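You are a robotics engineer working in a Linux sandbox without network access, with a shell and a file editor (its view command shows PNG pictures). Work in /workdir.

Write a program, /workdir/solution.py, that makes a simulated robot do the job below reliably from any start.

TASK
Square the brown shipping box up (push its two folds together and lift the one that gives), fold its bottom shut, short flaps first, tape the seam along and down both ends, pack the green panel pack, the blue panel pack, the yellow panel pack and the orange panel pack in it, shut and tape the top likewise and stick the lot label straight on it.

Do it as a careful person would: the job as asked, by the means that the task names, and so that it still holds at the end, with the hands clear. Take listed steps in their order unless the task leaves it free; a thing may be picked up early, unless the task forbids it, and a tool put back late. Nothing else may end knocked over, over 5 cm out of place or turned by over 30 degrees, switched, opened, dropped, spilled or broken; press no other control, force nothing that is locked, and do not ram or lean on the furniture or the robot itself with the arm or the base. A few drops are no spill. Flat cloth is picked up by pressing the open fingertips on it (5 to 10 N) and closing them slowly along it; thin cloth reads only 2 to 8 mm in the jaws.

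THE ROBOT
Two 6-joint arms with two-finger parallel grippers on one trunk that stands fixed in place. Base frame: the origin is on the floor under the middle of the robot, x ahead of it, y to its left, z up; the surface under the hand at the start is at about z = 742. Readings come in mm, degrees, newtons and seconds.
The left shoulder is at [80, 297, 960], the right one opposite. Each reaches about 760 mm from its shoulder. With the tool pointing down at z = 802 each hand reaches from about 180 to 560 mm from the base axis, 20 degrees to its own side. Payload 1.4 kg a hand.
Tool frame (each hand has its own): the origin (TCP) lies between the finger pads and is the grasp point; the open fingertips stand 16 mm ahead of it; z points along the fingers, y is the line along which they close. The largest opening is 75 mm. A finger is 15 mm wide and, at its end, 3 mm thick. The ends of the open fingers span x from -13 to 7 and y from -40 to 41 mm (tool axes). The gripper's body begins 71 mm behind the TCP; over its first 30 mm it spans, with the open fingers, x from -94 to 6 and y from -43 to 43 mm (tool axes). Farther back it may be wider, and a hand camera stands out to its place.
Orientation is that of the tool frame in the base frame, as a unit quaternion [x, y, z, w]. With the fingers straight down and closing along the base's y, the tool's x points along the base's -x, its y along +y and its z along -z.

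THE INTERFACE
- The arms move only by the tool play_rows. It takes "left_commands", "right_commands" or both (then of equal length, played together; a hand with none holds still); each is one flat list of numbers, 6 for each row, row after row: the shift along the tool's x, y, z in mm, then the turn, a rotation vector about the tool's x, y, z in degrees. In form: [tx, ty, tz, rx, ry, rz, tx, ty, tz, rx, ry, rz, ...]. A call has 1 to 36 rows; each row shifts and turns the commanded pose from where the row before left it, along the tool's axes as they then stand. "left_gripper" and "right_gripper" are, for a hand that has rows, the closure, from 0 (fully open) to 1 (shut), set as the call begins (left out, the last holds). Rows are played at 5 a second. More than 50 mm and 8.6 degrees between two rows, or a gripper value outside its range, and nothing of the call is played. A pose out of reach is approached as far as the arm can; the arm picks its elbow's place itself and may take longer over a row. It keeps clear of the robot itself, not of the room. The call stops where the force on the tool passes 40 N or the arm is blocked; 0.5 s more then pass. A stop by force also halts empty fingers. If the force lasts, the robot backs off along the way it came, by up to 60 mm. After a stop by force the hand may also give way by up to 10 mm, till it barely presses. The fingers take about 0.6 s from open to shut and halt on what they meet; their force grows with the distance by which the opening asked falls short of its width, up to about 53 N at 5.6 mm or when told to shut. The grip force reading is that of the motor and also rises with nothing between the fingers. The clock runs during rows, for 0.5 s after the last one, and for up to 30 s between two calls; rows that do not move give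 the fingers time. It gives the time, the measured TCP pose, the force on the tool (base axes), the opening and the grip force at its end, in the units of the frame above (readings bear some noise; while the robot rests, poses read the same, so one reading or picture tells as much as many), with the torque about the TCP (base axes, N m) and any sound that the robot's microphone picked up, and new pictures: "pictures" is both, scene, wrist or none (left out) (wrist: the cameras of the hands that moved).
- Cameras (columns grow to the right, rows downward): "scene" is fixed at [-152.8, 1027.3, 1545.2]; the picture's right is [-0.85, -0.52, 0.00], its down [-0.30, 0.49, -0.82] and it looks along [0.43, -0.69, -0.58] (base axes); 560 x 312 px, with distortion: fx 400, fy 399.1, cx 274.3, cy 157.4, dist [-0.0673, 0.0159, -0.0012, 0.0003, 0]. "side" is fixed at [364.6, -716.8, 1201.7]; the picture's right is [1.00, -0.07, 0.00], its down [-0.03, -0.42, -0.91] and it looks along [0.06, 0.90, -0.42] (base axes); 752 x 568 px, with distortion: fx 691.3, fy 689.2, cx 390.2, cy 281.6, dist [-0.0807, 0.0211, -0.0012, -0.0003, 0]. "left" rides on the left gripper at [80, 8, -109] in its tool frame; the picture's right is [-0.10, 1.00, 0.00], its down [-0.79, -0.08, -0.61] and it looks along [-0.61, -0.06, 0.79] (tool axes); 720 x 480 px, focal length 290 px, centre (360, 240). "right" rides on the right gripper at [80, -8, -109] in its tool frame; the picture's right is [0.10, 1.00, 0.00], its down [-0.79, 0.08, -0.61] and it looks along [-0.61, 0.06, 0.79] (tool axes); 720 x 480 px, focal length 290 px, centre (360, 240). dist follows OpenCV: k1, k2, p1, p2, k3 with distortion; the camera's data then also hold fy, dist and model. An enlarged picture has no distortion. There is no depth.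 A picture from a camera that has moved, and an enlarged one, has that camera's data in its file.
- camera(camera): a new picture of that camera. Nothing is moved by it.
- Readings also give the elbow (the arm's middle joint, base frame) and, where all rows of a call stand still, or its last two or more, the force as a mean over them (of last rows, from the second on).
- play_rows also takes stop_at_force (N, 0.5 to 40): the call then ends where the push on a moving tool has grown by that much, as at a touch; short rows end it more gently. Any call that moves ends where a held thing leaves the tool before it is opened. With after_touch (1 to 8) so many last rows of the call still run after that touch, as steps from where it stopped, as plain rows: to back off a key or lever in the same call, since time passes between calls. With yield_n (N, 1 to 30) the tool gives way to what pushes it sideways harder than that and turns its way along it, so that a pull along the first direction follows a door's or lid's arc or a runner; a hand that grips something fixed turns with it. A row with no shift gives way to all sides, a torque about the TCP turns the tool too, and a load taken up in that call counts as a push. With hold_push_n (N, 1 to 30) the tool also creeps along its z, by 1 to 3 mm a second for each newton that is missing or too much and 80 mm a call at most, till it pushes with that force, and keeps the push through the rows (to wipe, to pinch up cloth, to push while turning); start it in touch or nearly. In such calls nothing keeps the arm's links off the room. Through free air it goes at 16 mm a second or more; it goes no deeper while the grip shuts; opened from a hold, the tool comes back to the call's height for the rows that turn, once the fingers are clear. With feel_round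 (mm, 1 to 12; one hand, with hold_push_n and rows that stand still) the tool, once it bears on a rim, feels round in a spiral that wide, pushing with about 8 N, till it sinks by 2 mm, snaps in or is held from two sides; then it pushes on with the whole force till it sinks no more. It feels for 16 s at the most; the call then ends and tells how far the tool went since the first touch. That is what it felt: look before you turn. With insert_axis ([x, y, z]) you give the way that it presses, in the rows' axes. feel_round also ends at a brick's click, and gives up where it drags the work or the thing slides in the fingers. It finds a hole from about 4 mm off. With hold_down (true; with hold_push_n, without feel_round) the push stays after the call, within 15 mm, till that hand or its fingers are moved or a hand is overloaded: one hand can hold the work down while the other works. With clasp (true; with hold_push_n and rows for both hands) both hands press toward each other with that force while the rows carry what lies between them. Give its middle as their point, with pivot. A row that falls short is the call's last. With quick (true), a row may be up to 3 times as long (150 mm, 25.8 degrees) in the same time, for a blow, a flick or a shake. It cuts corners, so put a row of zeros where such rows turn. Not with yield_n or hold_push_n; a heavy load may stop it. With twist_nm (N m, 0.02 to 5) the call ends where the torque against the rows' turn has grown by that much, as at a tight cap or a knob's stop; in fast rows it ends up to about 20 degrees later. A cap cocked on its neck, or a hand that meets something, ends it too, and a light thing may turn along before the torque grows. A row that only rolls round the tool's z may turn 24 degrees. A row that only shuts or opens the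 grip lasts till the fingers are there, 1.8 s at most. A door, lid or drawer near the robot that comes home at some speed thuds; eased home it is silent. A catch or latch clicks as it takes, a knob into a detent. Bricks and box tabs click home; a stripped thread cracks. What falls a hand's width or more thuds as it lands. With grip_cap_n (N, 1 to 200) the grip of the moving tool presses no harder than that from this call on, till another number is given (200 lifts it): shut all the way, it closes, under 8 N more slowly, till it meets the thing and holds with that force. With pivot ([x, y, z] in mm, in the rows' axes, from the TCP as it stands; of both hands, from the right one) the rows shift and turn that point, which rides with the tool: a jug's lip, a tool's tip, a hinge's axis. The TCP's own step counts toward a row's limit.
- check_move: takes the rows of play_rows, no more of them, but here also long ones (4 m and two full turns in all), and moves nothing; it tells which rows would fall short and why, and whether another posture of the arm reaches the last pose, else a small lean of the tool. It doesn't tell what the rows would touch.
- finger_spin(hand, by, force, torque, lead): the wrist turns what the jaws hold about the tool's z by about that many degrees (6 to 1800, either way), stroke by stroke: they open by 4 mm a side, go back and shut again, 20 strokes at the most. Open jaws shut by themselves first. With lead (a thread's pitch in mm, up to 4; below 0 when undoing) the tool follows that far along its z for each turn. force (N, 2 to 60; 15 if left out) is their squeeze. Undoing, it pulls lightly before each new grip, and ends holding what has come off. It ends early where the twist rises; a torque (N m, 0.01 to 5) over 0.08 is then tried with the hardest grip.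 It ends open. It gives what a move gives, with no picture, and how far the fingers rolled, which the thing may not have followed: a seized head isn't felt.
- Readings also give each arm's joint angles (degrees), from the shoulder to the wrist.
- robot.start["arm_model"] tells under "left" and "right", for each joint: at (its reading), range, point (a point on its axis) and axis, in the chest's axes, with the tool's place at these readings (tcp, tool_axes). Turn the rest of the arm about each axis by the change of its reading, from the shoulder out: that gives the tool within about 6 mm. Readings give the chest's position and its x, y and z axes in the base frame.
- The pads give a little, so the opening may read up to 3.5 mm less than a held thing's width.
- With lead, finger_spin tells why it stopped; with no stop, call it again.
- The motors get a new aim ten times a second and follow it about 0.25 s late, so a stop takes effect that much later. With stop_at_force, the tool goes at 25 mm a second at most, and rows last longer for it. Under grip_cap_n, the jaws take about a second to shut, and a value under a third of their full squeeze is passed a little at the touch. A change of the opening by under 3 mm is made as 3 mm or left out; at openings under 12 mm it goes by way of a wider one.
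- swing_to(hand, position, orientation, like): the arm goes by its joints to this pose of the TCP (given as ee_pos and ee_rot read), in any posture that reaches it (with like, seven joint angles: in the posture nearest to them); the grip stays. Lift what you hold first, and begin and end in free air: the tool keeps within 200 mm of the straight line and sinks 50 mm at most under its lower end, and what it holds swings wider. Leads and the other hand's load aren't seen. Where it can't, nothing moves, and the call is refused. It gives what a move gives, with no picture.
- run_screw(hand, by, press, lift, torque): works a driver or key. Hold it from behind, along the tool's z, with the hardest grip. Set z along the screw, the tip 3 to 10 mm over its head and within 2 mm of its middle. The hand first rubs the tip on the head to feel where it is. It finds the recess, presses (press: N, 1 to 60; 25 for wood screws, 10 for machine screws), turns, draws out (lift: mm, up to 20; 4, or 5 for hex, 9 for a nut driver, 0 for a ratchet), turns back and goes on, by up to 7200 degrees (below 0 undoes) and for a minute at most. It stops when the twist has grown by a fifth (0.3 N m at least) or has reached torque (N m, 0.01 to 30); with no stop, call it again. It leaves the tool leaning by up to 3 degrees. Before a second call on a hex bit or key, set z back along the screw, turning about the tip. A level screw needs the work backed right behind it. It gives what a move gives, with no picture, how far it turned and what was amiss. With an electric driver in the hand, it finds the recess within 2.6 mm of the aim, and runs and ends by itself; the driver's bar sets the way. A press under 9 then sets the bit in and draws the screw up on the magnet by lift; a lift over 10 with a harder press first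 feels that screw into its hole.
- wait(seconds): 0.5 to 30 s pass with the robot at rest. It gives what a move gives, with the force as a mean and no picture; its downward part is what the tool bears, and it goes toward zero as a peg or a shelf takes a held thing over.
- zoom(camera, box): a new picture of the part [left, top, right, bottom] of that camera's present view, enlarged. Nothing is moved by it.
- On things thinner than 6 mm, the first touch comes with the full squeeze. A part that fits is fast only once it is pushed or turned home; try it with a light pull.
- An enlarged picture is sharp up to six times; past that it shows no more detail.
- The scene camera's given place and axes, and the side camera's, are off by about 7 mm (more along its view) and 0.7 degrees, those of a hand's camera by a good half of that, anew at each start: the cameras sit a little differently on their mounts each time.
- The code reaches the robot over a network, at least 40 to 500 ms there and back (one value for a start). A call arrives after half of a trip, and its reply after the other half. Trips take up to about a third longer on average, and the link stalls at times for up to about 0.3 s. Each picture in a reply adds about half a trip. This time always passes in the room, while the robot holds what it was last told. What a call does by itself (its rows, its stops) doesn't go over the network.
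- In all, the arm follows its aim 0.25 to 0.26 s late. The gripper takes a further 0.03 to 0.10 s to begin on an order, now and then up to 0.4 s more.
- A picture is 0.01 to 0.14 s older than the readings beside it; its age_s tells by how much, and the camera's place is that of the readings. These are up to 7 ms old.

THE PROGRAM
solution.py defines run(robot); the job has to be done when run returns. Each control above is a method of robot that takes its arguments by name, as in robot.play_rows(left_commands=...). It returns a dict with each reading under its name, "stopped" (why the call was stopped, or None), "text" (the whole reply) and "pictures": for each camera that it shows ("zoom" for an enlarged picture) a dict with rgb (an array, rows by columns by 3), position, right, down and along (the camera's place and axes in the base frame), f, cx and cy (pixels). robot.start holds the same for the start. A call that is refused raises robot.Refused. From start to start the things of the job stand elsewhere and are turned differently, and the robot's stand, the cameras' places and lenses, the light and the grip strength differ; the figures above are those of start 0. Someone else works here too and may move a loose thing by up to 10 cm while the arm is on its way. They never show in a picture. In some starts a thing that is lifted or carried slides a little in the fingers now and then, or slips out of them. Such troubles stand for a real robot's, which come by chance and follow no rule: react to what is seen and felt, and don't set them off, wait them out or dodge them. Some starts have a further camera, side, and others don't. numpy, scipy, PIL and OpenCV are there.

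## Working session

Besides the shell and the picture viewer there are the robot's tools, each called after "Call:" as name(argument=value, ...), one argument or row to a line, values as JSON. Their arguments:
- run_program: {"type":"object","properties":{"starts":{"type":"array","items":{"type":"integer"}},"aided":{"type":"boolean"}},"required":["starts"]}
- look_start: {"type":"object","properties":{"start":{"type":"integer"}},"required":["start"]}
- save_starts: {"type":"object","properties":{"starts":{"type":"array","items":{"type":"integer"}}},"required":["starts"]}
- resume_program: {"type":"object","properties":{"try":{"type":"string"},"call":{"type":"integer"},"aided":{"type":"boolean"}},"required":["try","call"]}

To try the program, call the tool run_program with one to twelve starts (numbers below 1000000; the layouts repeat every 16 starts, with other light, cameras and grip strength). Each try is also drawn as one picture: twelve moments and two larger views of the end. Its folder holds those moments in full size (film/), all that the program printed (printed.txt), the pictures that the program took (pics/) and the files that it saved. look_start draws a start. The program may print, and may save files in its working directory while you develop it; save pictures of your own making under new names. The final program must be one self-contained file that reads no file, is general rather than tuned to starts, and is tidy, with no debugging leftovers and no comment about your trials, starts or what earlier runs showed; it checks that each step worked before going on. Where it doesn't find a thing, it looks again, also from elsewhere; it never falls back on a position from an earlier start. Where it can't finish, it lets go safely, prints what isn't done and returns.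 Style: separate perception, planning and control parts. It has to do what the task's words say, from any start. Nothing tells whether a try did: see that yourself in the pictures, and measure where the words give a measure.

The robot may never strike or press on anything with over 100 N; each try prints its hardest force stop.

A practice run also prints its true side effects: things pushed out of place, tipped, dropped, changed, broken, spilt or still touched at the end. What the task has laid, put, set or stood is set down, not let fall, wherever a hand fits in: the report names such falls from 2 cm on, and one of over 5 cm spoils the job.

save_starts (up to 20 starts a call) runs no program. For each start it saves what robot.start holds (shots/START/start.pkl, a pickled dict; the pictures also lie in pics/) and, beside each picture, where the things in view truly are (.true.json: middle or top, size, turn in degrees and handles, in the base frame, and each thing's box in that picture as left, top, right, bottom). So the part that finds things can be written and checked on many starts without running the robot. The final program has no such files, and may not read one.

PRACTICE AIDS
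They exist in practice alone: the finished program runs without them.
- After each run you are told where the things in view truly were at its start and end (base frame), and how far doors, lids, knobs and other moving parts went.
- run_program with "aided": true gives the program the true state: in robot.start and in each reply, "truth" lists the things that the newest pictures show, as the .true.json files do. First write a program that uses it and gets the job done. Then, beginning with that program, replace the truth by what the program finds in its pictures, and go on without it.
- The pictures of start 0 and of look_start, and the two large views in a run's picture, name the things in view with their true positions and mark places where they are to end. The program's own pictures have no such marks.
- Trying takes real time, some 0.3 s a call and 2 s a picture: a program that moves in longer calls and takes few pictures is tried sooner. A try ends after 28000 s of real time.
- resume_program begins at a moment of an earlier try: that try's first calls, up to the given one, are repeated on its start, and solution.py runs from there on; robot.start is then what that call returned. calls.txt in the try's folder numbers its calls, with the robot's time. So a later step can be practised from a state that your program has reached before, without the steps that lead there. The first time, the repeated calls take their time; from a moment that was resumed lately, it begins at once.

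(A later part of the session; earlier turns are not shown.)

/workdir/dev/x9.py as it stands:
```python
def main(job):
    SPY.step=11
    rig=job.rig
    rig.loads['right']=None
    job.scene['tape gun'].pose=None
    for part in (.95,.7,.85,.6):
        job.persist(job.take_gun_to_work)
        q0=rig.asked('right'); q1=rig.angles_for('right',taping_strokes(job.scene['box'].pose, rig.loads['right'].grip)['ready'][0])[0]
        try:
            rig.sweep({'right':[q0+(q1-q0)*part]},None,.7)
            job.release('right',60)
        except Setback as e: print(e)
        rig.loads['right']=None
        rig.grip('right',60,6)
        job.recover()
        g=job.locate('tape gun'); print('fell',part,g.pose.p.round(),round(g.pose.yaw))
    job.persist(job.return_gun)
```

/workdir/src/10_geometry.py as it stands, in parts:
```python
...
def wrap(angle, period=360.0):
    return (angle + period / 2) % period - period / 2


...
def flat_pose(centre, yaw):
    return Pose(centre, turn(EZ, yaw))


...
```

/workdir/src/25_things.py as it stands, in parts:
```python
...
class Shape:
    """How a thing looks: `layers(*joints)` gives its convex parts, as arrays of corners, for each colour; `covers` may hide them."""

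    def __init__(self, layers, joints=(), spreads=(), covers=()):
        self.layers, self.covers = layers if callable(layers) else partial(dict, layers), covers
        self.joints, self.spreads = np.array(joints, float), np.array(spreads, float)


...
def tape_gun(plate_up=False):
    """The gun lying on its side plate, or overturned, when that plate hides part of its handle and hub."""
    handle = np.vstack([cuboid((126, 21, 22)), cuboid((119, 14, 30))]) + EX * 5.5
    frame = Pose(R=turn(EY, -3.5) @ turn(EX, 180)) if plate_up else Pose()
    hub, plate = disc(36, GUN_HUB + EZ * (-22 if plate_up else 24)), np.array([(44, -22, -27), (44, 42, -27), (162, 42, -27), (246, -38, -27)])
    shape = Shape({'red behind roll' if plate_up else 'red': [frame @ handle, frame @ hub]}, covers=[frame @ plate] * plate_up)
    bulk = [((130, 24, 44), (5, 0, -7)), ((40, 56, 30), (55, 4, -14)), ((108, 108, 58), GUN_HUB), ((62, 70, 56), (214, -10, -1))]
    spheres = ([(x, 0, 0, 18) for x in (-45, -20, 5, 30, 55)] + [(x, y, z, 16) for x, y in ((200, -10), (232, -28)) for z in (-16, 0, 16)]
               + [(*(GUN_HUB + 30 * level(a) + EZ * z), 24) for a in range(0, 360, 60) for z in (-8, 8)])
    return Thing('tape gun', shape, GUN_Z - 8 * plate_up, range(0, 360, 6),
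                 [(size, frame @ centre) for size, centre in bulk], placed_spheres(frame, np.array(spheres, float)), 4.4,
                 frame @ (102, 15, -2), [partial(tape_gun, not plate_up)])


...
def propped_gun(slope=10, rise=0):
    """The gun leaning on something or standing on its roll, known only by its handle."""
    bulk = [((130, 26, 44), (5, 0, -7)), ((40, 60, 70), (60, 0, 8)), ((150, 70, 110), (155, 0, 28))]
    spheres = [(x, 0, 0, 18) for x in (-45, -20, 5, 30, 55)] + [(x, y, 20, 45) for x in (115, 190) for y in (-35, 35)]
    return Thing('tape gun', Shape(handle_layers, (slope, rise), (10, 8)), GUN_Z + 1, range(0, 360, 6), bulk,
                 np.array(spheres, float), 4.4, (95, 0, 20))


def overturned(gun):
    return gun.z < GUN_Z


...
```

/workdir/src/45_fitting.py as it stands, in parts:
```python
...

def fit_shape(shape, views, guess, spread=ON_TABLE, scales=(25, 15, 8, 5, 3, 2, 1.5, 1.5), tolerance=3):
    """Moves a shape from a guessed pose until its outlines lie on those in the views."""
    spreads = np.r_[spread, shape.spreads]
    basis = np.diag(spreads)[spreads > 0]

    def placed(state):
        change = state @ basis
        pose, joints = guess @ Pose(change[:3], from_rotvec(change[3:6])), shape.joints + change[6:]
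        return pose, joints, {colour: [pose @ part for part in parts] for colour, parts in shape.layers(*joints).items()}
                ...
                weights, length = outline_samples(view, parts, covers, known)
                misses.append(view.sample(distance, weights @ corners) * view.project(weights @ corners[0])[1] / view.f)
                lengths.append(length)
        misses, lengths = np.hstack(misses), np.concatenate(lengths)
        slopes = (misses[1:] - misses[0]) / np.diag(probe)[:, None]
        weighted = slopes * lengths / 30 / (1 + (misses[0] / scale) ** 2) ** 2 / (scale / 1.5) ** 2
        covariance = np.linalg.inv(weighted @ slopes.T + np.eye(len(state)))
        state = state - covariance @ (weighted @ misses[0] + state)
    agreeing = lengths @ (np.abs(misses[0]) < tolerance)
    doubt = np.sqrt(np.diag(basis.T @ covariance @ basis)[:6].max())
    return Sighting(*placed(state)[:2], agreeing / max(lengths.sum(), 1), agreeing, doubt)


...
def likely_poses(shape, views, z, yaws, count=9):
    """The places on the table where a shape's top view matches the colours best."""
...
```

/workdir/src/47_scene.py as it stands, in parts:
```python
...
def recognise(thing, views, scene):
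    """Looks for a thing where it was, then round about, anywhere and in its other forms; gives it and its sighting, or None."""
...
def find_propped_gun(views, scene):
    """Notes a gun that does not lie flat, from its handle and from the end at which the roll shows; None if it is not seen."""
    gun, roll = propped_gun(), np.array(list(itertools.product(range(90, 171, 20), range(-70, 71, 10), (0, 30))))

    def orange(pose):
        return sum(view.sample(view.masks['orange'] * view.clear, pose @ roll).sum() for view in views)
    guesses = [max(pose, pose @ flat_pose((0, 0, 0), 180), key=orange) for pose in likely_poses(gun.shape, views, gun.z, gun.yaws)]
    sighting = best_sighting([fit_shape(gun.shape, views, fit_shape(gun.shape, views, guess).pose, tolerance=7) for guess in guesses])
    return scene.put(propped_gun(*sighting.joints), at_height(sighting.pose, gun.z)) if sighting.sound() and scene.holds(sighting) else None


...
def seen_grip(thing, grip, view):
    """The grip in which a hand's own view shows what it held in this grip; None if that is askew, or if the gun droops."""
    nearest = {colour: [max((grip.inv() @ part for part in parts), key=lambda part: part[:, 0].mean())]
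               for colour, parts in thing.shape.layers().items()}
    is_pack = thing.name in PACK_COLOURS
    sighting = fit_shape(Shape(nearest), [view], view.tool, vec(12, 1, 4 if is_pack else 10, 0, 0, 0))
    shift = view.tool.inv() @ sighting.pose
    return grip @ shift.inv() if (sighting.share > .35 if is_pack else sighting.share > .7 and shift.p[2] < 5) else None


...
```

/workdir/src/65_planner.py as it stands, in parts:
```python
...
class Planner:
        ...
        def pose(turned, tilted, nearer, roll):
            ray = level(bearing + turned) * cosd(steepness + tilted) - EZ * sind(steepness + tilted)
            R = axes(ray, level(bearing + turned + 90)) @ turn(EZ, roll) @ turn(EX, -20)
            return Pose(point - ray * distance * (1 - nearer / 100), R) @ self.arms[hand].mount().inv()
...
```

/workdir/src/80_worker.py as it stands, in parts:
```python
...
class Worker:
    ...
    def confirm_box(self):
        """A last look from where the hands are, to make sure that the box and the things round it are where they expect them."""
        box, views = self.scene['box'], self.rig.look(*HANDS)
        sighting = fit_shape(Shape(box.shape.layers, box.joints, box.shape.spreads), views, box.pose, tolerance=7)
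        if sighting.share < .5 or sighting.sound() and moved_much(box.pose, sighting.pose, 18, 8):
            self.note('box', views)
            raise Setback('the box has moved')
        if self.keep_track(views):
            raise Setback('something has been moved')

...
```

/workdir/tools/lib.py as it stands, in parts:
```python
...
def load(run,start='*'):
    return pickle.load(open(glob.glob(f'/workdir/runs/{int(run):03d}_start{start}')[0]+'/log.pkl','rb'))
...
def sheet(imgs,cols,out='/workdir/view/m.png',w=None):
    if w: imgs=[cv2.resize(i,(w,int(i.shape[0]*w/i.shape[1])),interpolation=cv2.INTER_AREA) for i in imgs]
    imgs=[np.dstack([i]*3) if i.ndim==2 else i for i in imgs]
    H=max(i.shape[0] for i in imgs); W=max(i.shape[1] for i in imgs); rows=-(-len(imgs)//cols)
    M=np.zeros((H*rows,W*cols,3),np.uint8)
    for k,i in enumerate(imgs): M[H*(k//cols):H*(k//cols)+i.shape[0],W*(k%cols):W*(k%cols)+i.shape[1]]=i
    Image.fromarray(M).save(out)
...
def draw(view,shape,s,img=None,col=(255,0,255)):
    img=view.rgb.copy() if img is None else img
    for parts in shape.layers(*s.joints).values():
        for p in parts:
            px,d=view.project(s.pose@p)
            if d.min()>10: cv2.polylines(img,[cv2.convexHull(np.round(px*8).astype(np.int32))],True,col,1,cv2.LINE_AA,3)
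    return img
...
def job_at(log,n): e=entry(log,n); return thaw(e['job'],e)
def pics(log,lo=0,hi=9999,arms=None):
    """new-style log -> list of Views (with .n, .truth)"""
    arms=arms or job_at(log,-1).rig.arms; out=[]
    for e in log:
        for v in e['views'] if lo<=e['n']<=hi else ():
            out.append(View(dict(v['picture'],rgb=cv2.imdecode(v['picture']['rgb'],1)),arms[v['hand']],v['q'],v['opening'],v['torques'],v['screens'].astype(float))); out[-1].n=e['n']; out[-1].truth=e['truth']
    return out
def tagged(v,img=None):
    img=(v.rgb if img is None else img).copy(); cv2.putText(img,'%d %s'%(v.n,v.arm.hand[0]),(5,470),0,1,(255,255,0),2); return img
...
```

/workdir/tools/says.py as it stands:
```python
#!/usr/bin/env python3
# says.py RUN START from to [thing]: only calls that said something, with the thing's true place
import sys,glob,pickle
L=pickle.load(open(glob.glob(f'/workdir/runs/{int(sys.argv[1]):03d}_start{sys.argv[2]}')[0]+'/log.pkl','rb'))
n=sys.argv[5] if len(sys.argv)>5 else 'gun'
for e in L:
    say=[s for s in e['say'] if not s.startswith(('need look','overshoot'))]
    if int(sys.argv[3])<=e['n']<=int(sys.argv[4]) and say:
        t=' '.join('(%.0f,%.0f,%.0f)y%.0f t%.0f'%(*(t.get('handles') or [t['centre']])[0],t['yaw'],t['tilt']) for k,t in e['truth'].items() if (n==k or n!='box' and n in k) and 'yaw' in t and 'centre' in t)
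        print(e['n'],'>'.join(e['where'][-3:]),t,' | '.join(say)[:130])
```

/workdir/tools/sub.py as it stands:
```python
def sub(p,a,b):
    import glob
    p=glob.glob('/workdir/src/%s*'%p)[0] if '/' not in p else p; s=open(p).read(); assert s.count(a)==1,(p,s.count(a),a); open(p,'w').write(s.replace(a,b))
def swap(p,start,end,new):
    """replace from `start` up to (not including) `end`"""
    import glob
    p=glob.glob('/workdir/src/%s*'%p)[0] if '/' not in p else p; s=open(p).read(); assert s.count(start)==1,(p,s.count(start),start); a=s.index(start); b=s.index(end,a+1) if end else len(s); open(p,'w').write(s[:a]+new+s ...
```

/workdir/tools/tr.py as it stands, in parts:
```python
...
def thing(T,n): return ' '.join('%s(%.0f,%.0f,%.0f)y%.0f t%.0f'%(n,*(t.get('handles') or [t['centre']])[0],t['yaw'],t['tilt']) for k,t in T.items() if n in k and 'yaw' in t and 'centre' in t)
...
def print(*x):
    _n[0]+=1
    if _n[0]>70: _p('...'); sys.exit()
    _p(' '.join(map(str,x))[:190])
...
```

View /workdir/view/m.png

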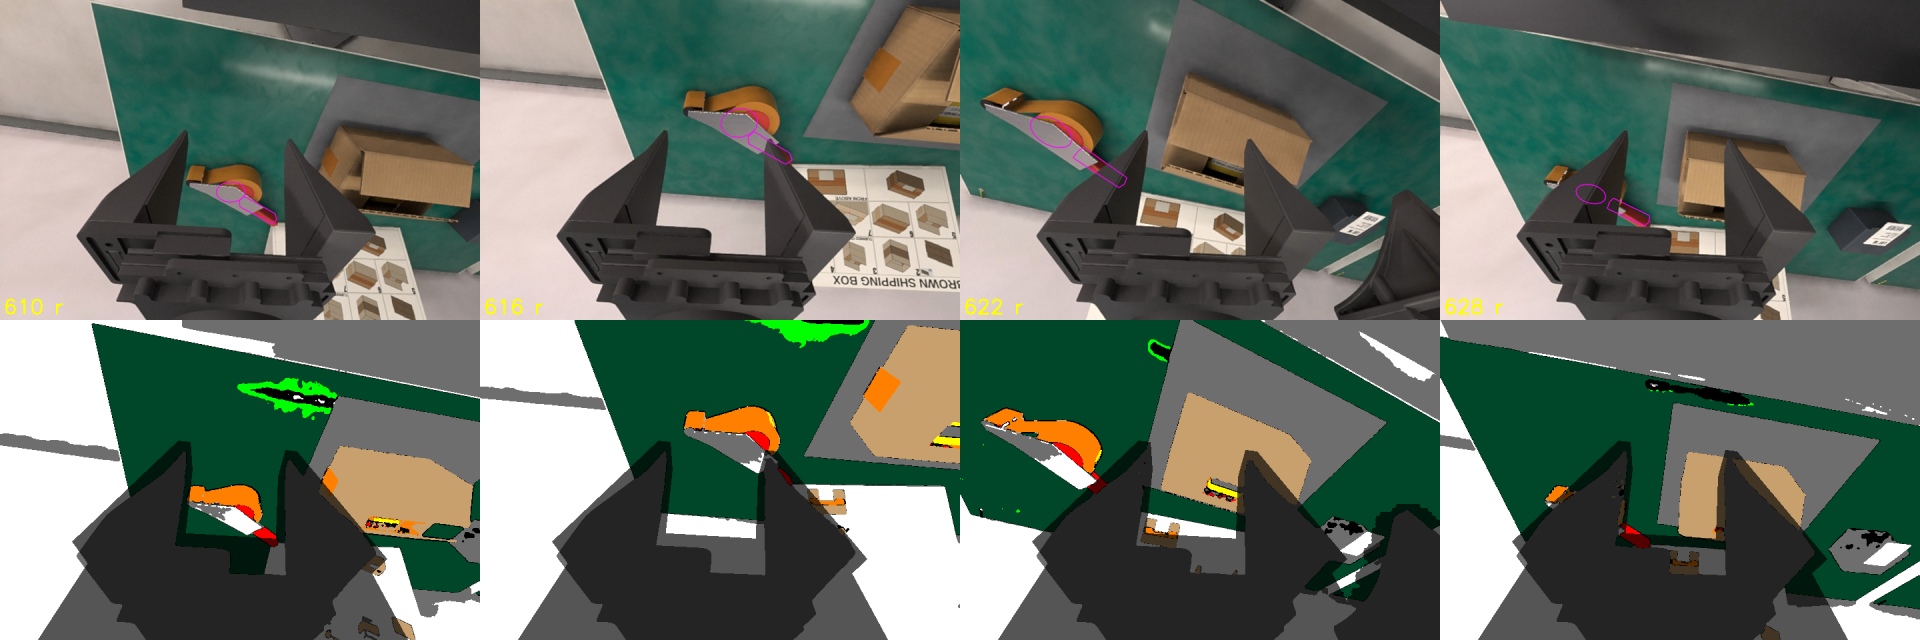

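```bash
cd /workdir && cat > /tmp/e.py <<'E'
exec(open('tools/sub.py').read())
sub('25','''    """How a thing looks: `layers(*joints)` gives its convex parts, as arrays of corners, for each colour; `covers` may hide them."""

    def __init__(self, layers, joints=(), spreads=(), covers=()):
        self.layers, self.covers = layers if callable(layers) else partial(dict, layers), covers
''','''    """How a thing looks, to within `tolerance`: `layers(*joints)` gives its convex parts for each colour; `covers` may hide them."""

    def __init__(self, layers, joints=(), spreads=(), covers=(), tolerance=3):
        self.layers, self.covers, self.tolerance = layers if callable(layers) else partial(dict, layers), covers, tolerance
''')
sub('25','''    shape = Shape({'red behind roll' if plate_up else 'red': [frame @ handle, frame @ hub]}, covers=[frame @ plate] * plate_up)
''','''    red = [frame @ handle, frame @ hub]
    shape = Shape({'red behind roll': red}, covers=[frame @ plate], tolerance=6) if plate_up else Shape({'red': red})
''')
sub('25','Shape(handle_layers, (slope, rise), (10, 8))','Shape(handle_layers, (slope, rise), (10, 8), tolerance=7)')
sub('45','1.5, 1.5), tolerance=3):','1.5, 1.5)):')
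sub('45','< tolerance)','< shape.tolerance)')
sub('47','guess).pose, tolerance=7)','guess).pose)')
sub('47','thing.shape.layers().items()','thing.shape.layers(*thing.joints).items()')
sub('80','Shape(box.shape.layers, box.joints, box.shape.spreads), views, box.pose, tolerance=7)','Shape(box.shape.layers, box.joints, box.shape.spreads, tolerance=7), views, box.pose)')
E
python3 /tmp/e.py; grep -n "tolerance" src/*.py tools/*.py | grep -v "^src/25"; echo "Shape.tolerance=3" >> tools/lib.py; grep -n "Shape.covers" -r build.py dev tools | head
cat > /tmp/a.py <<'E'
exec(open('tools/lib.py').read())
log=load(116)
job=job_at(log,629)
los=[606,630,654,681,705,729,756,780,804,832,856,880,908,932,956,984,1008,1032,1060,1084,1108]
rs=[(l,l+23) for l in los]+[(n,n) for n in (680,755,831,907,983,1059,1135,1138,1141,1144)]
for lo,hi in rs:
    vs=pics(log,lo,hi)
    g=[v.truth for v in vs][-1]['red tape gun']
    r=recognise(tape_gun(),vs,job.scene)
    print(lo,len(vs),g['handles'][0],g['yaw'],end=' ')
    if r: s=r[1]; print('OVER' if overturned(r[0]) else 'FLAT',s.pose.p,round(s.pose.yaw),round(s.share,2),round(s.length),round(s.doubt,1))
    else: print('none')
E
python3 /tmp/a.py
```

```text
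src/45_fitting.py:66:    agreeing = lengths @ (np.abs(misses[0]) < shape.tolerance)
src/70_control.py:179:    def settle(self, hand, tolerance=1.0, goal=None):
src/70_control.py:184:            if not tolerance < np.max(tool.gap(goal) / vec(1, .7)) < 10:
src/80_worker.py:120:        sighting = fit_shape(Shape(box.shape.layers, box.joints, box.shape.spreads, tolerance=7), views, box.pose)
src/90_job.py:186:    def turn_box(self, yaw, tolerance):
src/90_job.py:190:            if abs(wrap(yaw - box.yaw)) < tolerance:
dev/harness.py:19:Shape.covers=()
tools/lib.py:79:Shape.covers=()
606 8 [620.0, -249.0, 761.0] -133.0 OVER [ 603.6 -256.3  760. ] -123 0.88 404 1.9
630 8 [628.0, -260.0, 761.0] -139.0 OVER [ 615.6 -262.2  760.5] -134 0.92 621 1.5
654 8 [635.0, -272.0, 761.0] -144.0 OVER [ 628.9 -269.6  761.1] -139 0.94 988 1.1
681 8 [642.0, -285.0, 761.0] -150.0 OVER [ 636.3 -275.7  760.2] -138 0.96 501 1.9
705 8 [646.0, -298.0, 761.0] -155.0 OVER [ 632.8 -299.8  760. ] -153 0.85 433 2.4
729 8 [650.0, -309.0, 761.0] -160.0 OVER [ 647.2 -308.8  760.6] -152 0.92 997 1.2
756 8 [652.0, -326.0, 761.0] -167.0 none
780 8 [653.0, -339.0, 761.0] -172.0 OVER [ 646.9 -329.3  760.7] -164 0.92 441 2.7
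804 8 [653.0, -353.0, 761.0] -177.0 OVER [ 648.5 -349.2  761.7] -170 0.9 861 1.2
832 8 [651.0, -369.0, 761.0] 176.0 OVER [ 654.  -364.   757.8] 177 0.86 379 1.4
856 8 [647.0, -384.0, 761.0] 171.0 none
880 8 [643.0, -397.0, 761.0] 165.0 OVER [ 639.7 -393.5  762.1] 167 0.98 850 1.2
908 8 [636.0, -411.0, 761.0] 159.0 none
932 8 [628.0, -424.0, 761.0] 153.0 OVER [ 625.6 -424.4  760.5] 159 0.77 482 1.4
956 8 [621.0, -434.0, 761.0] 148.0 OVER [ 617.5 -432.2  763.2] 150 0.99 863 1.3
984 8 [611.0, -445.0, 761.0] 142.0 OVER [ 607.4 -445.6  762.7] 144 0.92 363 2.2
1008 8 [599.0, -456.0, 761.0] 136.0 OVER [ 599.9 -455.8  760.2] 137 0.91 524 1.7
1032 8 [589.0, -464.0, 761.0] 131.0 OVER [ 587.4 -462.   762.4] 133 0.99 748 1.6
1060 8 [575.0, -472.0, 761.0] 125.0 OVER [ 574.5 -474.9  761.1] 125 1.0 346 2.5
1084 8 [564.0, -477.0, 761.0] 119.0 OVER [ 561.7 -478.   761.4] 121 1.0 652 1.3
1108 8 [552.0, -482.0, 761.0] 114.0 OVER [ 549.  -482.9  763.6] 116 0.97 878 1.4Traceback (most recent call last):
  File "/tmp/a.py", line 8, in <module>
    g=[v.truth for v in vs][-1]['red tape gun']
      ~~~~~~~~~~~~~~~~~~~~~^^^^
IndexError: list index out of range
```

```bash
cd /workdir && cat > /tmp/e.py <<'E'
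exec(open('tools/sub.py').read())
sub('25','np.array(spheres, float), 4.4, (95, 0, 20))','np.array(spheres, float), 4.4, (95, 0, 20), [tape_gun, partial(tape_gun, True)])')
E
python3 /tmp/e.py; sed -i 's/^Shape.covers=()/Shape.covers=(); Shape.tolerance=3/' dev/harness.py
sed -i 's/^rs=.*/rs=[(n-1,n) for n in (680,755,831,907,983,1059,1135,1138,1141,1144)]/' /tmp/a.py; python3 /tmp/a.py; ./build.py 115_193:605 dev/x9.py
```

```text
679 1 [637.0, -275.0, 761.0] -146.0 none
754 1 [650.0, -314.0, 761.0] -162.0 none
830 1 [653.0, -356.0, 761.0] -179.0 none
906 1 [642.0, -400.0, 761.0] 163.0 none
982 1 [618.0, -438.0, 761.0] 146.0 none
1058 1 [585.0, -466.0, 761.0] 129.0 FLAT [ 597.6 -489.9  768.8] -51 0.79 172 2.4
1134 1 [545.0, -484.0, 761.0] 112.0 FLAT [ 549.2 -508.7  769.1] -69 0.91 154 2.3
1137 1 [543.0, -484.0, 761.0] 111.0 FLAT [ 539.9 -479.6  769.1] 111 0.65 215 1.8
1140 1 [543.0, -484.0, 761.0] 111.0 FLAT [ 534.3 -481.2  768.7] 110 0.79 242 1.8
1143 1 [542.0, -485.0, 761.0] 110.0 FLAT [ 532.8 -482.4  768.3] 109 0.83 252 2.0
resume 115_start193 call 605 step 11
```

Call:
resume_program(
  try="115_start193",
  call=605,
  aided=true,
)

```text
start 193: the program ran to its end; ended at 2961 s after 1186 calls; force stops 0; side effects: none; picture: runs/117_start193/film.png
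truly, at the start (base frame, mm): brown shipping box middle [466.0, 70.0, 744.0], turned -109.0 degrees; green panel pack middle [342.0, 334.0, 760.0], turned -118.0 degrees; brown shipping box inside top [424.0, 84.0, 820.0], turned -109.0 degrees; blue panel pack middle [492.0, 295.0, 760.0], turned -14.0 degrees; yellow panel pack middle [259.0, -202.0, 761.0], turned 96.0 degrees; orange panel pack middle [400.0, -230.0, 760.0], turned 170.0 degrees; lot label middle [507.0, 411.0, 815.0], turned -90.0 degrees; brown shipping box back bottom flap middle [333.0, -43.0, 753.0], turned to 0.0 degrees (shut 90.0, open 0.0); brown shipping box right bottom flap middle [325.0, -77.0, 746.0], turned to -0.0 degrees (shut 90.0, open 0.0); brown shipping box back wall middle [417.0, -72.0, 753.0], turned to 178.0 degrees (shut 90.0, open 0.0); brown shipping box front bottom flap middle [382.0, 99.0, 744.0], turned to 0.0 degrees (shut 90.0, open 0.0); brown shipping box left bottom flap middle [398.0, 131.0, 750.0], turned to 0.0 degrees (shut 90.0, open 0.0); brown shipping box back top flap middle [501.0, -101.0, 753.0], turned to 0.0 degrees (shut 90.0, open 0.0); brown shipping box left wall middle [478.0, 103.0, 750.0], turned to 2.0 degrees (shut 90.0, open 0.0); brown shipping box front top flap middle [550.0, 40.0, 744.0], turned to 0.0 degrees (shut 90.0, open 0.0); brown shipping box left top flap middle [558.0, 75.0, 750.0], turned to 0.0 degrees (shut 90.0, open 0.0)
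truly, at the end (base frame, mm): brown shipping box middle [482.0, -15.0, 794.0], turned -92.0 degrees; green panel pack middle [434.0, -10.0, 767.0], turned 89.0 degrees; yellow panel pack middle [436.0, -3.0, 808.0], turned -90.0 degrees; lot label middle [507.0, 411.0, 815.0], turned -90.0 degrees; brown shipping box back top flap middle [359.0, -17.0, 868.0], turned to 53.2 degrees (shut 90.0, open 0.0); brown shipping box right top flap middle [401.0, -89.0, 839.0], turned to 92.7 degrees (shut 90.0, open 0.0); brown shipping box back wall middle [328.0, -16.0, 794.0], turned to 92.6 degrees (shut 90.0, open 0.0); brown shipping box left top flap middle [409.0, 58.0, 842.0], turned to 88.7 degrees (shut 90.0, open 0.0); brown shipping box right wall middle [401.0, -127.0, 794.0], turned to 87.4 degrees (shut 90.0, open 0.0); brown shipping box left wall middle [409.0, 97.0, 794.0], turned to 87.4 degrees (shut 90.0, open 0.0); brown shipping box front top flap middle [453.0, -14.0, 870.0], turned to 49.1 degrees (shut 90.0, open 0.0); red tape gun middle [385.0, -367.0, 789.0], turned 95.0 degrees
truly, parts that move: brown shipping box back bottom flap turns from 90 (shut) to 0 (open) degrees: 0 at the start, 0 to 90 on the way, 90 at the end; brown shipping box right bottom flap turns from 90 (shut) to 0 (open) degrees: -0 at the start, -0 to 89.7 on the way, 89.7 at the end; brown shipping box back wall turns from 90 (shut) to 0 (open) degrees: 178 at the start, 92.6 to 178 on the way, 92.6 at the end; brown shipping box front bottom flap turns from 90 (shut) to 0 (open) degrees: 0 at the start, 0 to 90 on the way, 90 at the end; brown shipping box left bottom flap turns from 90 (shut) to 0 (open) degrees: 0 at the start, 0 to 0 on the way, 0 at the end; brown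 shipping box back top flap turns from 90 (shut) to 0 (open) degrees: 0 at the start, 0 to 53.3 on the way, 53.2 at the end; brown shipping box left wall turns from 90 (shut) to 0 (open) degrees: 2 at the start, 2 to 87.4 on the way, 87.4 at the end; brown shipping box front top flap turns from 90 (shut) to 0 (open) degrees: 0 at the start, 0 to 49.1 on the way, 49.1 at the end
[814] fell 0.95 [ 396. -426.  770.] 68
[976] Trying again: the tape gun does not stay put.
[1139] Trying again: the tape gun does not stay put.
[1302] Trying again: the tape gun does not stay put.
[1465] Trying again: the tape gun does not stay put.
[1628] Trying again: the tape gun does not stay put.
[1791] EXC step 11 Setback('the tape gun does not stay put')
[1791] ['take_gun_to_work:2625', 'upright_gun:2590', 'lay_gun_flat:2566', 'fetch_gun:2556', 'take:2155']
```

```bash
cd /workdir; python3 tools/says.py 117 193 605 980 gun | cut -c1-210| head -50
```

```text
629 locate>find>look_around (619,-248,761)y-134 t176 see tape gun [ 612.4 -242.   760.6] -120.0 [] share 0.93 doubt 1.55 | need grip the tape gun 10.0
632 turn_gun>lift_gun>take (622,-252,761)y-135 t174 see tape gun NOT FOUND
656 take>find>look_around (629,-261,761)y-140 t176 see tape gun [ 621.9 -254.8  760.3] -127.9 [] share 0.92 doubt 1.69 | need grip the tape gun 10.0
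659 turn_gun>lift_gun>take (630,-263,761)y-141 t176 see tape gun [ 630.7 -264.5  761. ] -140.8 [] share 0.92 doubt 2.8 | need grip the tape gun 10.0
662 turn_gun>lift_gun>take (631,-265,761)y-141 t175 see tape gun [ 629.3 -266.4  761.3] -141.2 [] share 1.0 doubt 2.84
670 lift_gun>take>check_load (631,-265,761)y-142 t176 load False [9. 0. 0.]
671 turn_gun>lift_gun>take (631,-264,813)y-141 t176 need put the tape gun aside 20.0
674 turn_gun>set_down>check_load (441,-339,869)y-141 t176 load False [9. 0. 0.]
681 turn_gun>set_down>let_lie (447,-342,761)y-141 t175 see tape gun [ 444.8 -340.5  761.1] -141.4 [] share 1.0 doubt 3.48
684 take_gun_to_work>upright_gun>take (446,-342,761)y-142 t176 see tape gun [ 445.6 -341.2  761.3] -141.8 [] share 1.0 doubt 1.55
692 upright_gun>take>check_load (447,-342,761)y-142 t176 load False [-30.   0.   0.]
700 take_gun_to_work>upright_gun>let_lie (320,-496,769)y-6 t0 see tape gun [ 314.5 -492.9  769.1] -2.8 [] share 1.0 doubt 3.5 | need grip the tape gun 10.0
703 turn_gun>lift_gun>take (320,-496,769)y-6 t0 see tape gun [ 315.7 -495.5  769.9] -6.5 [] share 0.98 doubt 1.35
711 lift_gun>take>check_load (320,-496,769)y-6 t0 load True [16.1  0.3 -3.8]
714 lift_gun>check_gun>check_load (316,-494,822)y-6 t1 load True [16.   0.4 -5. ] | need put the tape gun aside 20.0
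717 turn_gun>set_down>check_load (323,-499,873)y38 t1 load True [16.2  0.4 -5.5]
724 turn_gun>set_down>let_lie (324,-499,769)y39 t0 see tape gun [ 320.9 -498.6  769.7] 38.3 [] share 0.94 doubt 1.67
727 main>take_gun_to_work>take (324,-499,769)y39 t0 see tape gun [ 319.7 -500.4  769.8] 38.3 [] share 0.97 doubt 1.36
733 take_gun_to_work>take>check_load (324,-499,769)y39 t0 load True [44.2  0.3 -2.8]
737 take_gun_to_work>check_gun>check_load (322,-499,911)y38 t1 load True [43.6  0.4 -3.9]
766 locate>find>look_around (394,-460,772)y95 t90 see tape gun NOT FOUND
790 locate>find>look_around (394,-460,772)y95 t90 see tape gun NOT FOUND
814 locate>find>look_around (394,-460,772)y95 t90 see tape gun NOT FOUND | PRINT fell 0.95 [ 396. -426.  770.] 68 | need fetch the tape gun 10.73
817 lay_gun_flat>fetch_gun>take (394,-460,772)y95 t90 see tape gun NOT FOUND
841 take>find>look_around (394,-460,772)y95 t90 see tape gun [ 396.8 -424.9  770.1] 69.7 [11.  13.4] share 0.7 doubt 2.15 | need fetch the tape gun 10.79
844 lay_gun_flat>fetch_gun>take (394,-460,772)y95 t90 see tape gun NOT FOUND
868 take>find>look_around (394,-460,772)y95 t90 see tape gun [ 397.4 -424.7  770.1] 68.9 [10.2 12.6] share 0.7 doubt 2.09 | need fetch the tape gun 10.77
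871 lay_gun_flat>fetch_gun>take (394,-460,772)y95 t90 see tape gun NOT FOUND
895 take>find>look_around (394,-460,772)y95 t90 see tape gun [ 396.  -425.   770.1] 71.0 [12.1 14. ] share 0.67 doubt 2.37 | need fetch the tape gun 10.81
898 lay_gun_flat>fetch_gun>take (394,-460,772)y95 t90 see tape gun NOT FOUND
922 take>find>look_around (394,-460,772)y95 t90 see tape gun [ 394.5 -425.   770.2] 71.2 [13.1 15.7] share 0.69 doubt 1.71 | need fetch the tape gun 10.81
925 lay_gun_flat>fetch_gun>take (394,-460,772)y95 t90 see tape gun NOT FOUND
949 take>find>look_around (394,-460,772)y95 t90 see tape gun [ 397.  -424.7  770.1] 69.6 [10.1 13.4] share 0.71 doubt 1.75 | need fetch the tape gun 10.78
952 lay_gun_flat>fetch_gun>take (394,-460,772)y95 t90 see tape gun NOT FOUND
976 take>find>look_around (394,-460,772)y95 t90 see tape gun [ 396.5 -424.9  770.1] 69.8 [11.2 13.9] share 0.7 doubt 1.77 | PRINT Trying again: the tape gun does not stay put.
977 main>recover (394,-460,772)y95 t90 need fetch the tape gun 10.79
980 lay_gun_flat>fetch_gun>take (394,-460,772)y95 t90 see tape gun NOT FOUND
```

View /workdir/runs/117_start193/film.png

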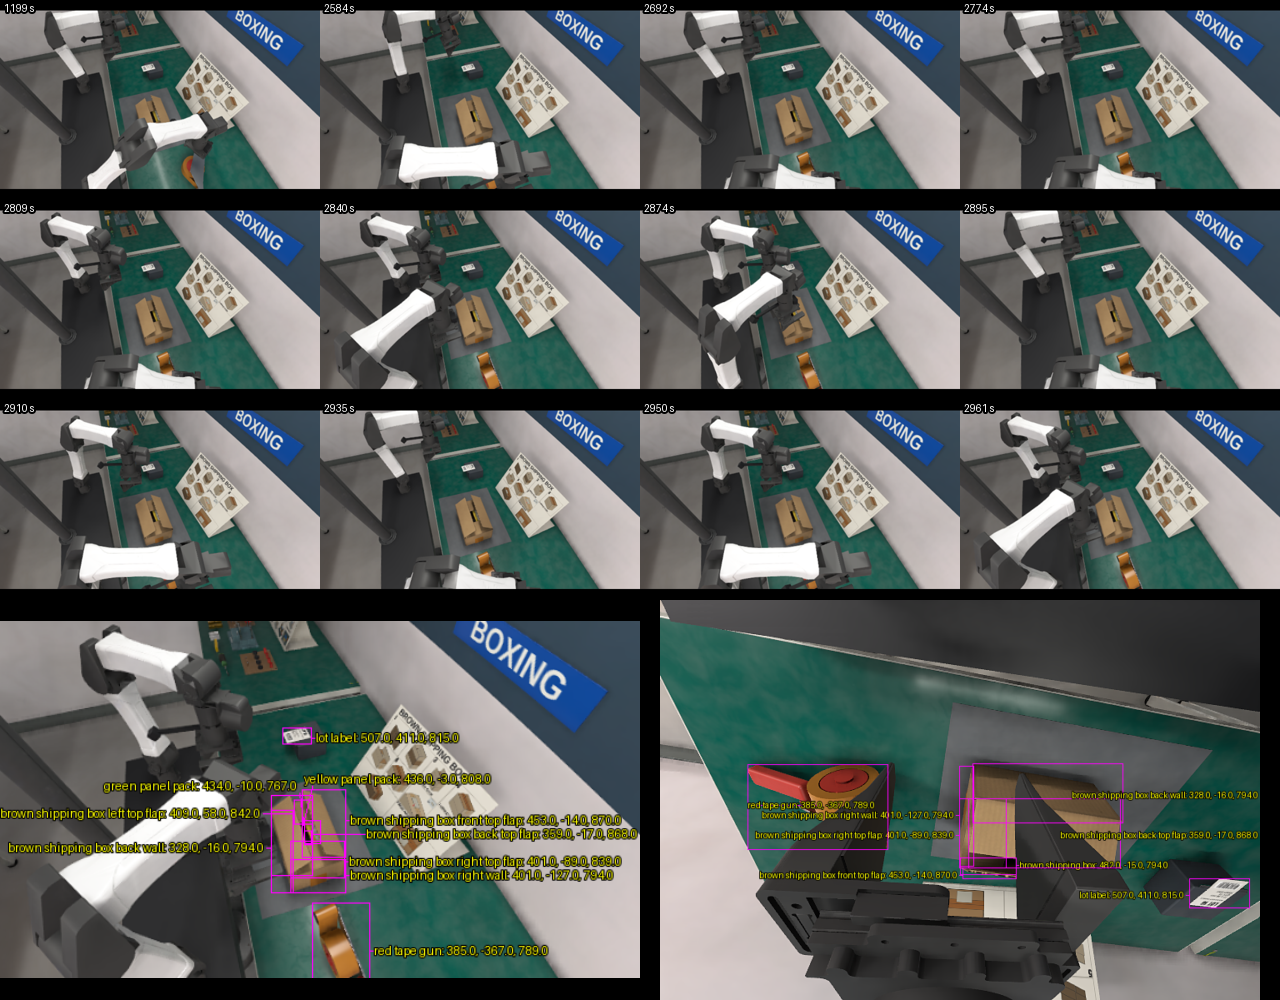

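```bash
cd /workdir && cat > /tmp/a.py <<'E'
exec(open('tools/lib.py').read())
log=load(117)
job=job_at(log,766)
vs=pics(log,743,814)
gun=propped_gun()
def show(s): print(s.pose.p,round(s.pose.yaw),s.joints,round(s.share,2),round(s.length),round(s.doubt,1))
s=fit_shape(gun.shape,vs,flat_pose((391,-460,770),95)); show(s)
for p in likely_poses(gun.shape,vs,gun.z,gun.yaws):
    print('guess',p.p,round(p.yaw),end=' ')
    if abs(wrap(p.yaw-95))>90: p=p@flat_pose((0,0,0),180)
    show(fit_shape(gun.shape,vs,fit_shape(gun.shape,vs,p).pose))
r=[v for v in vs if v.arm.hand=='right']
sheet([tagged(v,draw(v,gun.shape,s)) for v in r[:11]+pics(log,816,817)],4,w=420)
E
python3 /tmp/a.py; grep -n "def toppling" -A22 src/65_planner.py; grep -n "def fetching_grip" -A26 src/65_planner.py
```

```text
[ 383.7 -461.6  770. ] 95 [19.1  0.2] 0.58 1179 1.5
guess [ 360. -336.  770.] -84 [ 363.3 -342.4  770.2] 103 [4.  3.5] 0.53 273 2.6
guess [ 380. -456.  770.] -96 [ 383.7 -461.4  770. ] 95 [18.9  0.2] 0.58 1193 1.5
guess [ 356. -308.  770.] 96 [ 361.2 -319.7  770.2] 99 [6.5 1.6] 0.25 138 8.6
guess [ 392. -428.  770.] 60 [ 396.8 -425.7  770.7] 68 [11.2  9.9] 0.62 1130 1.7
guess [ 380. -484.  770.] -96 [ 383.5 -462.   769.9] 95 [19.5  0.6] 0.58 1186 1.5
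guess [ 368. -364.  770.] -72 [ 363.7 -344.2  770.4] 103 [4.9 4.8] 0.56 305 2.1
guess [ 404. -400.  770.] 60 [ 418.2 -397.3  770.1] 44 [12.6  1.1] 0.38 686 2.8
guess [ 376. -392.  770.] 108 [ 376.1 -370.6  770.1] 118 [15.1  1.3] 0.45 369 1.8
guess [512.  -8. 770.] 90 [512.  -8. 770.] 90 [10. -0.] 0.0 0 60.0
262:    def toppling(self, gun):
263-        """The fingertips' motion that tips a gun standing on its roll over toward a free side, and its rating."""
264-        space, roll = self.over_table(gun.name), gun.pose @ (110, 0, 60)
265-
266-        def push(way):
267-            motions = (Motion('right', pushing_path(roll - way * 35, way, 65, R)) for R in attitudes(way, (5, 30), (0, 20, -20, 35, -35)))
268-            motion, score = self.choose(motions, space)
269-            return motion, min(score, space.gaps(placed_spheres(gun.pose.moved(way * 50), gun.spheres)).min() + 20)
270-        return max((push(side * gun.pose.R[:, 1]) for side in (-1, 1)), key=lambda plan: plan[1])
271-
272-    def pack_grip(self, thing, hand, tilts):
273-        """The best grip on a lying pack, among those that have not failed where it lies, and its rating."""
274-        grips = [grip for grip in pack_grips(thing, hand, tilts)
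275-                 if not upended(thing) and all(moved_much(thing.pose @ grip, tool) for tool in self.missed)]
276-        rating = partial(self.gripping, thing, thing.pose, hand)
277-        grip, _ = best(grips, lambda grip, _: rating(grip) - 12 * np.linalg.norm(grip.R[:2, 2]))
278-        return grip, rating(grip) if grip else -np.inf
279-
280-    def freeing(self, thing, hand):
281-        """A place near a hemmed-in or upended pack where it can be gripped, and the fingertips' motion that pushes it there."""
282-        space = self.over_table(thing.name)
283-
284-        def nudge(way, distance):
245:    def fetching_grip(self, gun):
246-        """A slanting grip on a gun that lies far out or leans on something, and its rating."""
247-        space = Space(self.scene.blocks(gun.name) + gun.blocks()[2:])
248-
249-        def rating(grip, floor):
250-            return self.rate(Motion('right', [gun.pose @ grip, withdrawn(gun.pose @ grip, 55)], GUN_OPENING), floor, space)
251-        return best((grip.moved((-back, 0, 6)) for back in (0, 30) for grip in gun_grips(gun, (0, .3, .55), (0, .47, .8))), rating, 3)
252-
253-    def fetching(self, gun, tool):
254-        """The shift that draws the gripped gun nearer and clear of other things."""
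255-        space = self.over_table(gun.name)
256-
257-        def rating(shift, floor):
258-            spheres = placed_spheres(gun.source.moved(shift), gun.spheres)
259-            return min(space.gaps(spheres).min(), self.scene.inset(spheres), self.rate(Motion('right', [tool.moved(shift)]), floor, space))
260-        return best((turn(EZ, aside) @ outward('right', tool.p) * -100 for aside in (0, 35, -35, 70, -70, 95, -95)), rating, 10)[0]
261-
262-    def toppling(self, gun):
263-        """The fingertips' motion that tips a gun standing on its roll over toward a free side, and its rating."""
264-        space, roll = self.over_table(gun.name), gun.pose @ (110, 0, 60)
265-
266-        def push(way):
267-            motions = (Motion('right', pushing_path(roll - way * 35, way, 65, R)) for R in attitudes(way, (5, 30), (0, 20, -20, 35, -35)))
268-            motion, score = self.choose(motions, space)
269-            return motion, min(score, space.gaps(placed_spheres(gun.pose.moved(way * 50), gun.spheres)).min() + 20)
270-        return max((push(side * gun.pose.R[:, 1]) for side in (-1, 1)), key=lambda plan: plan[1])
271-
```

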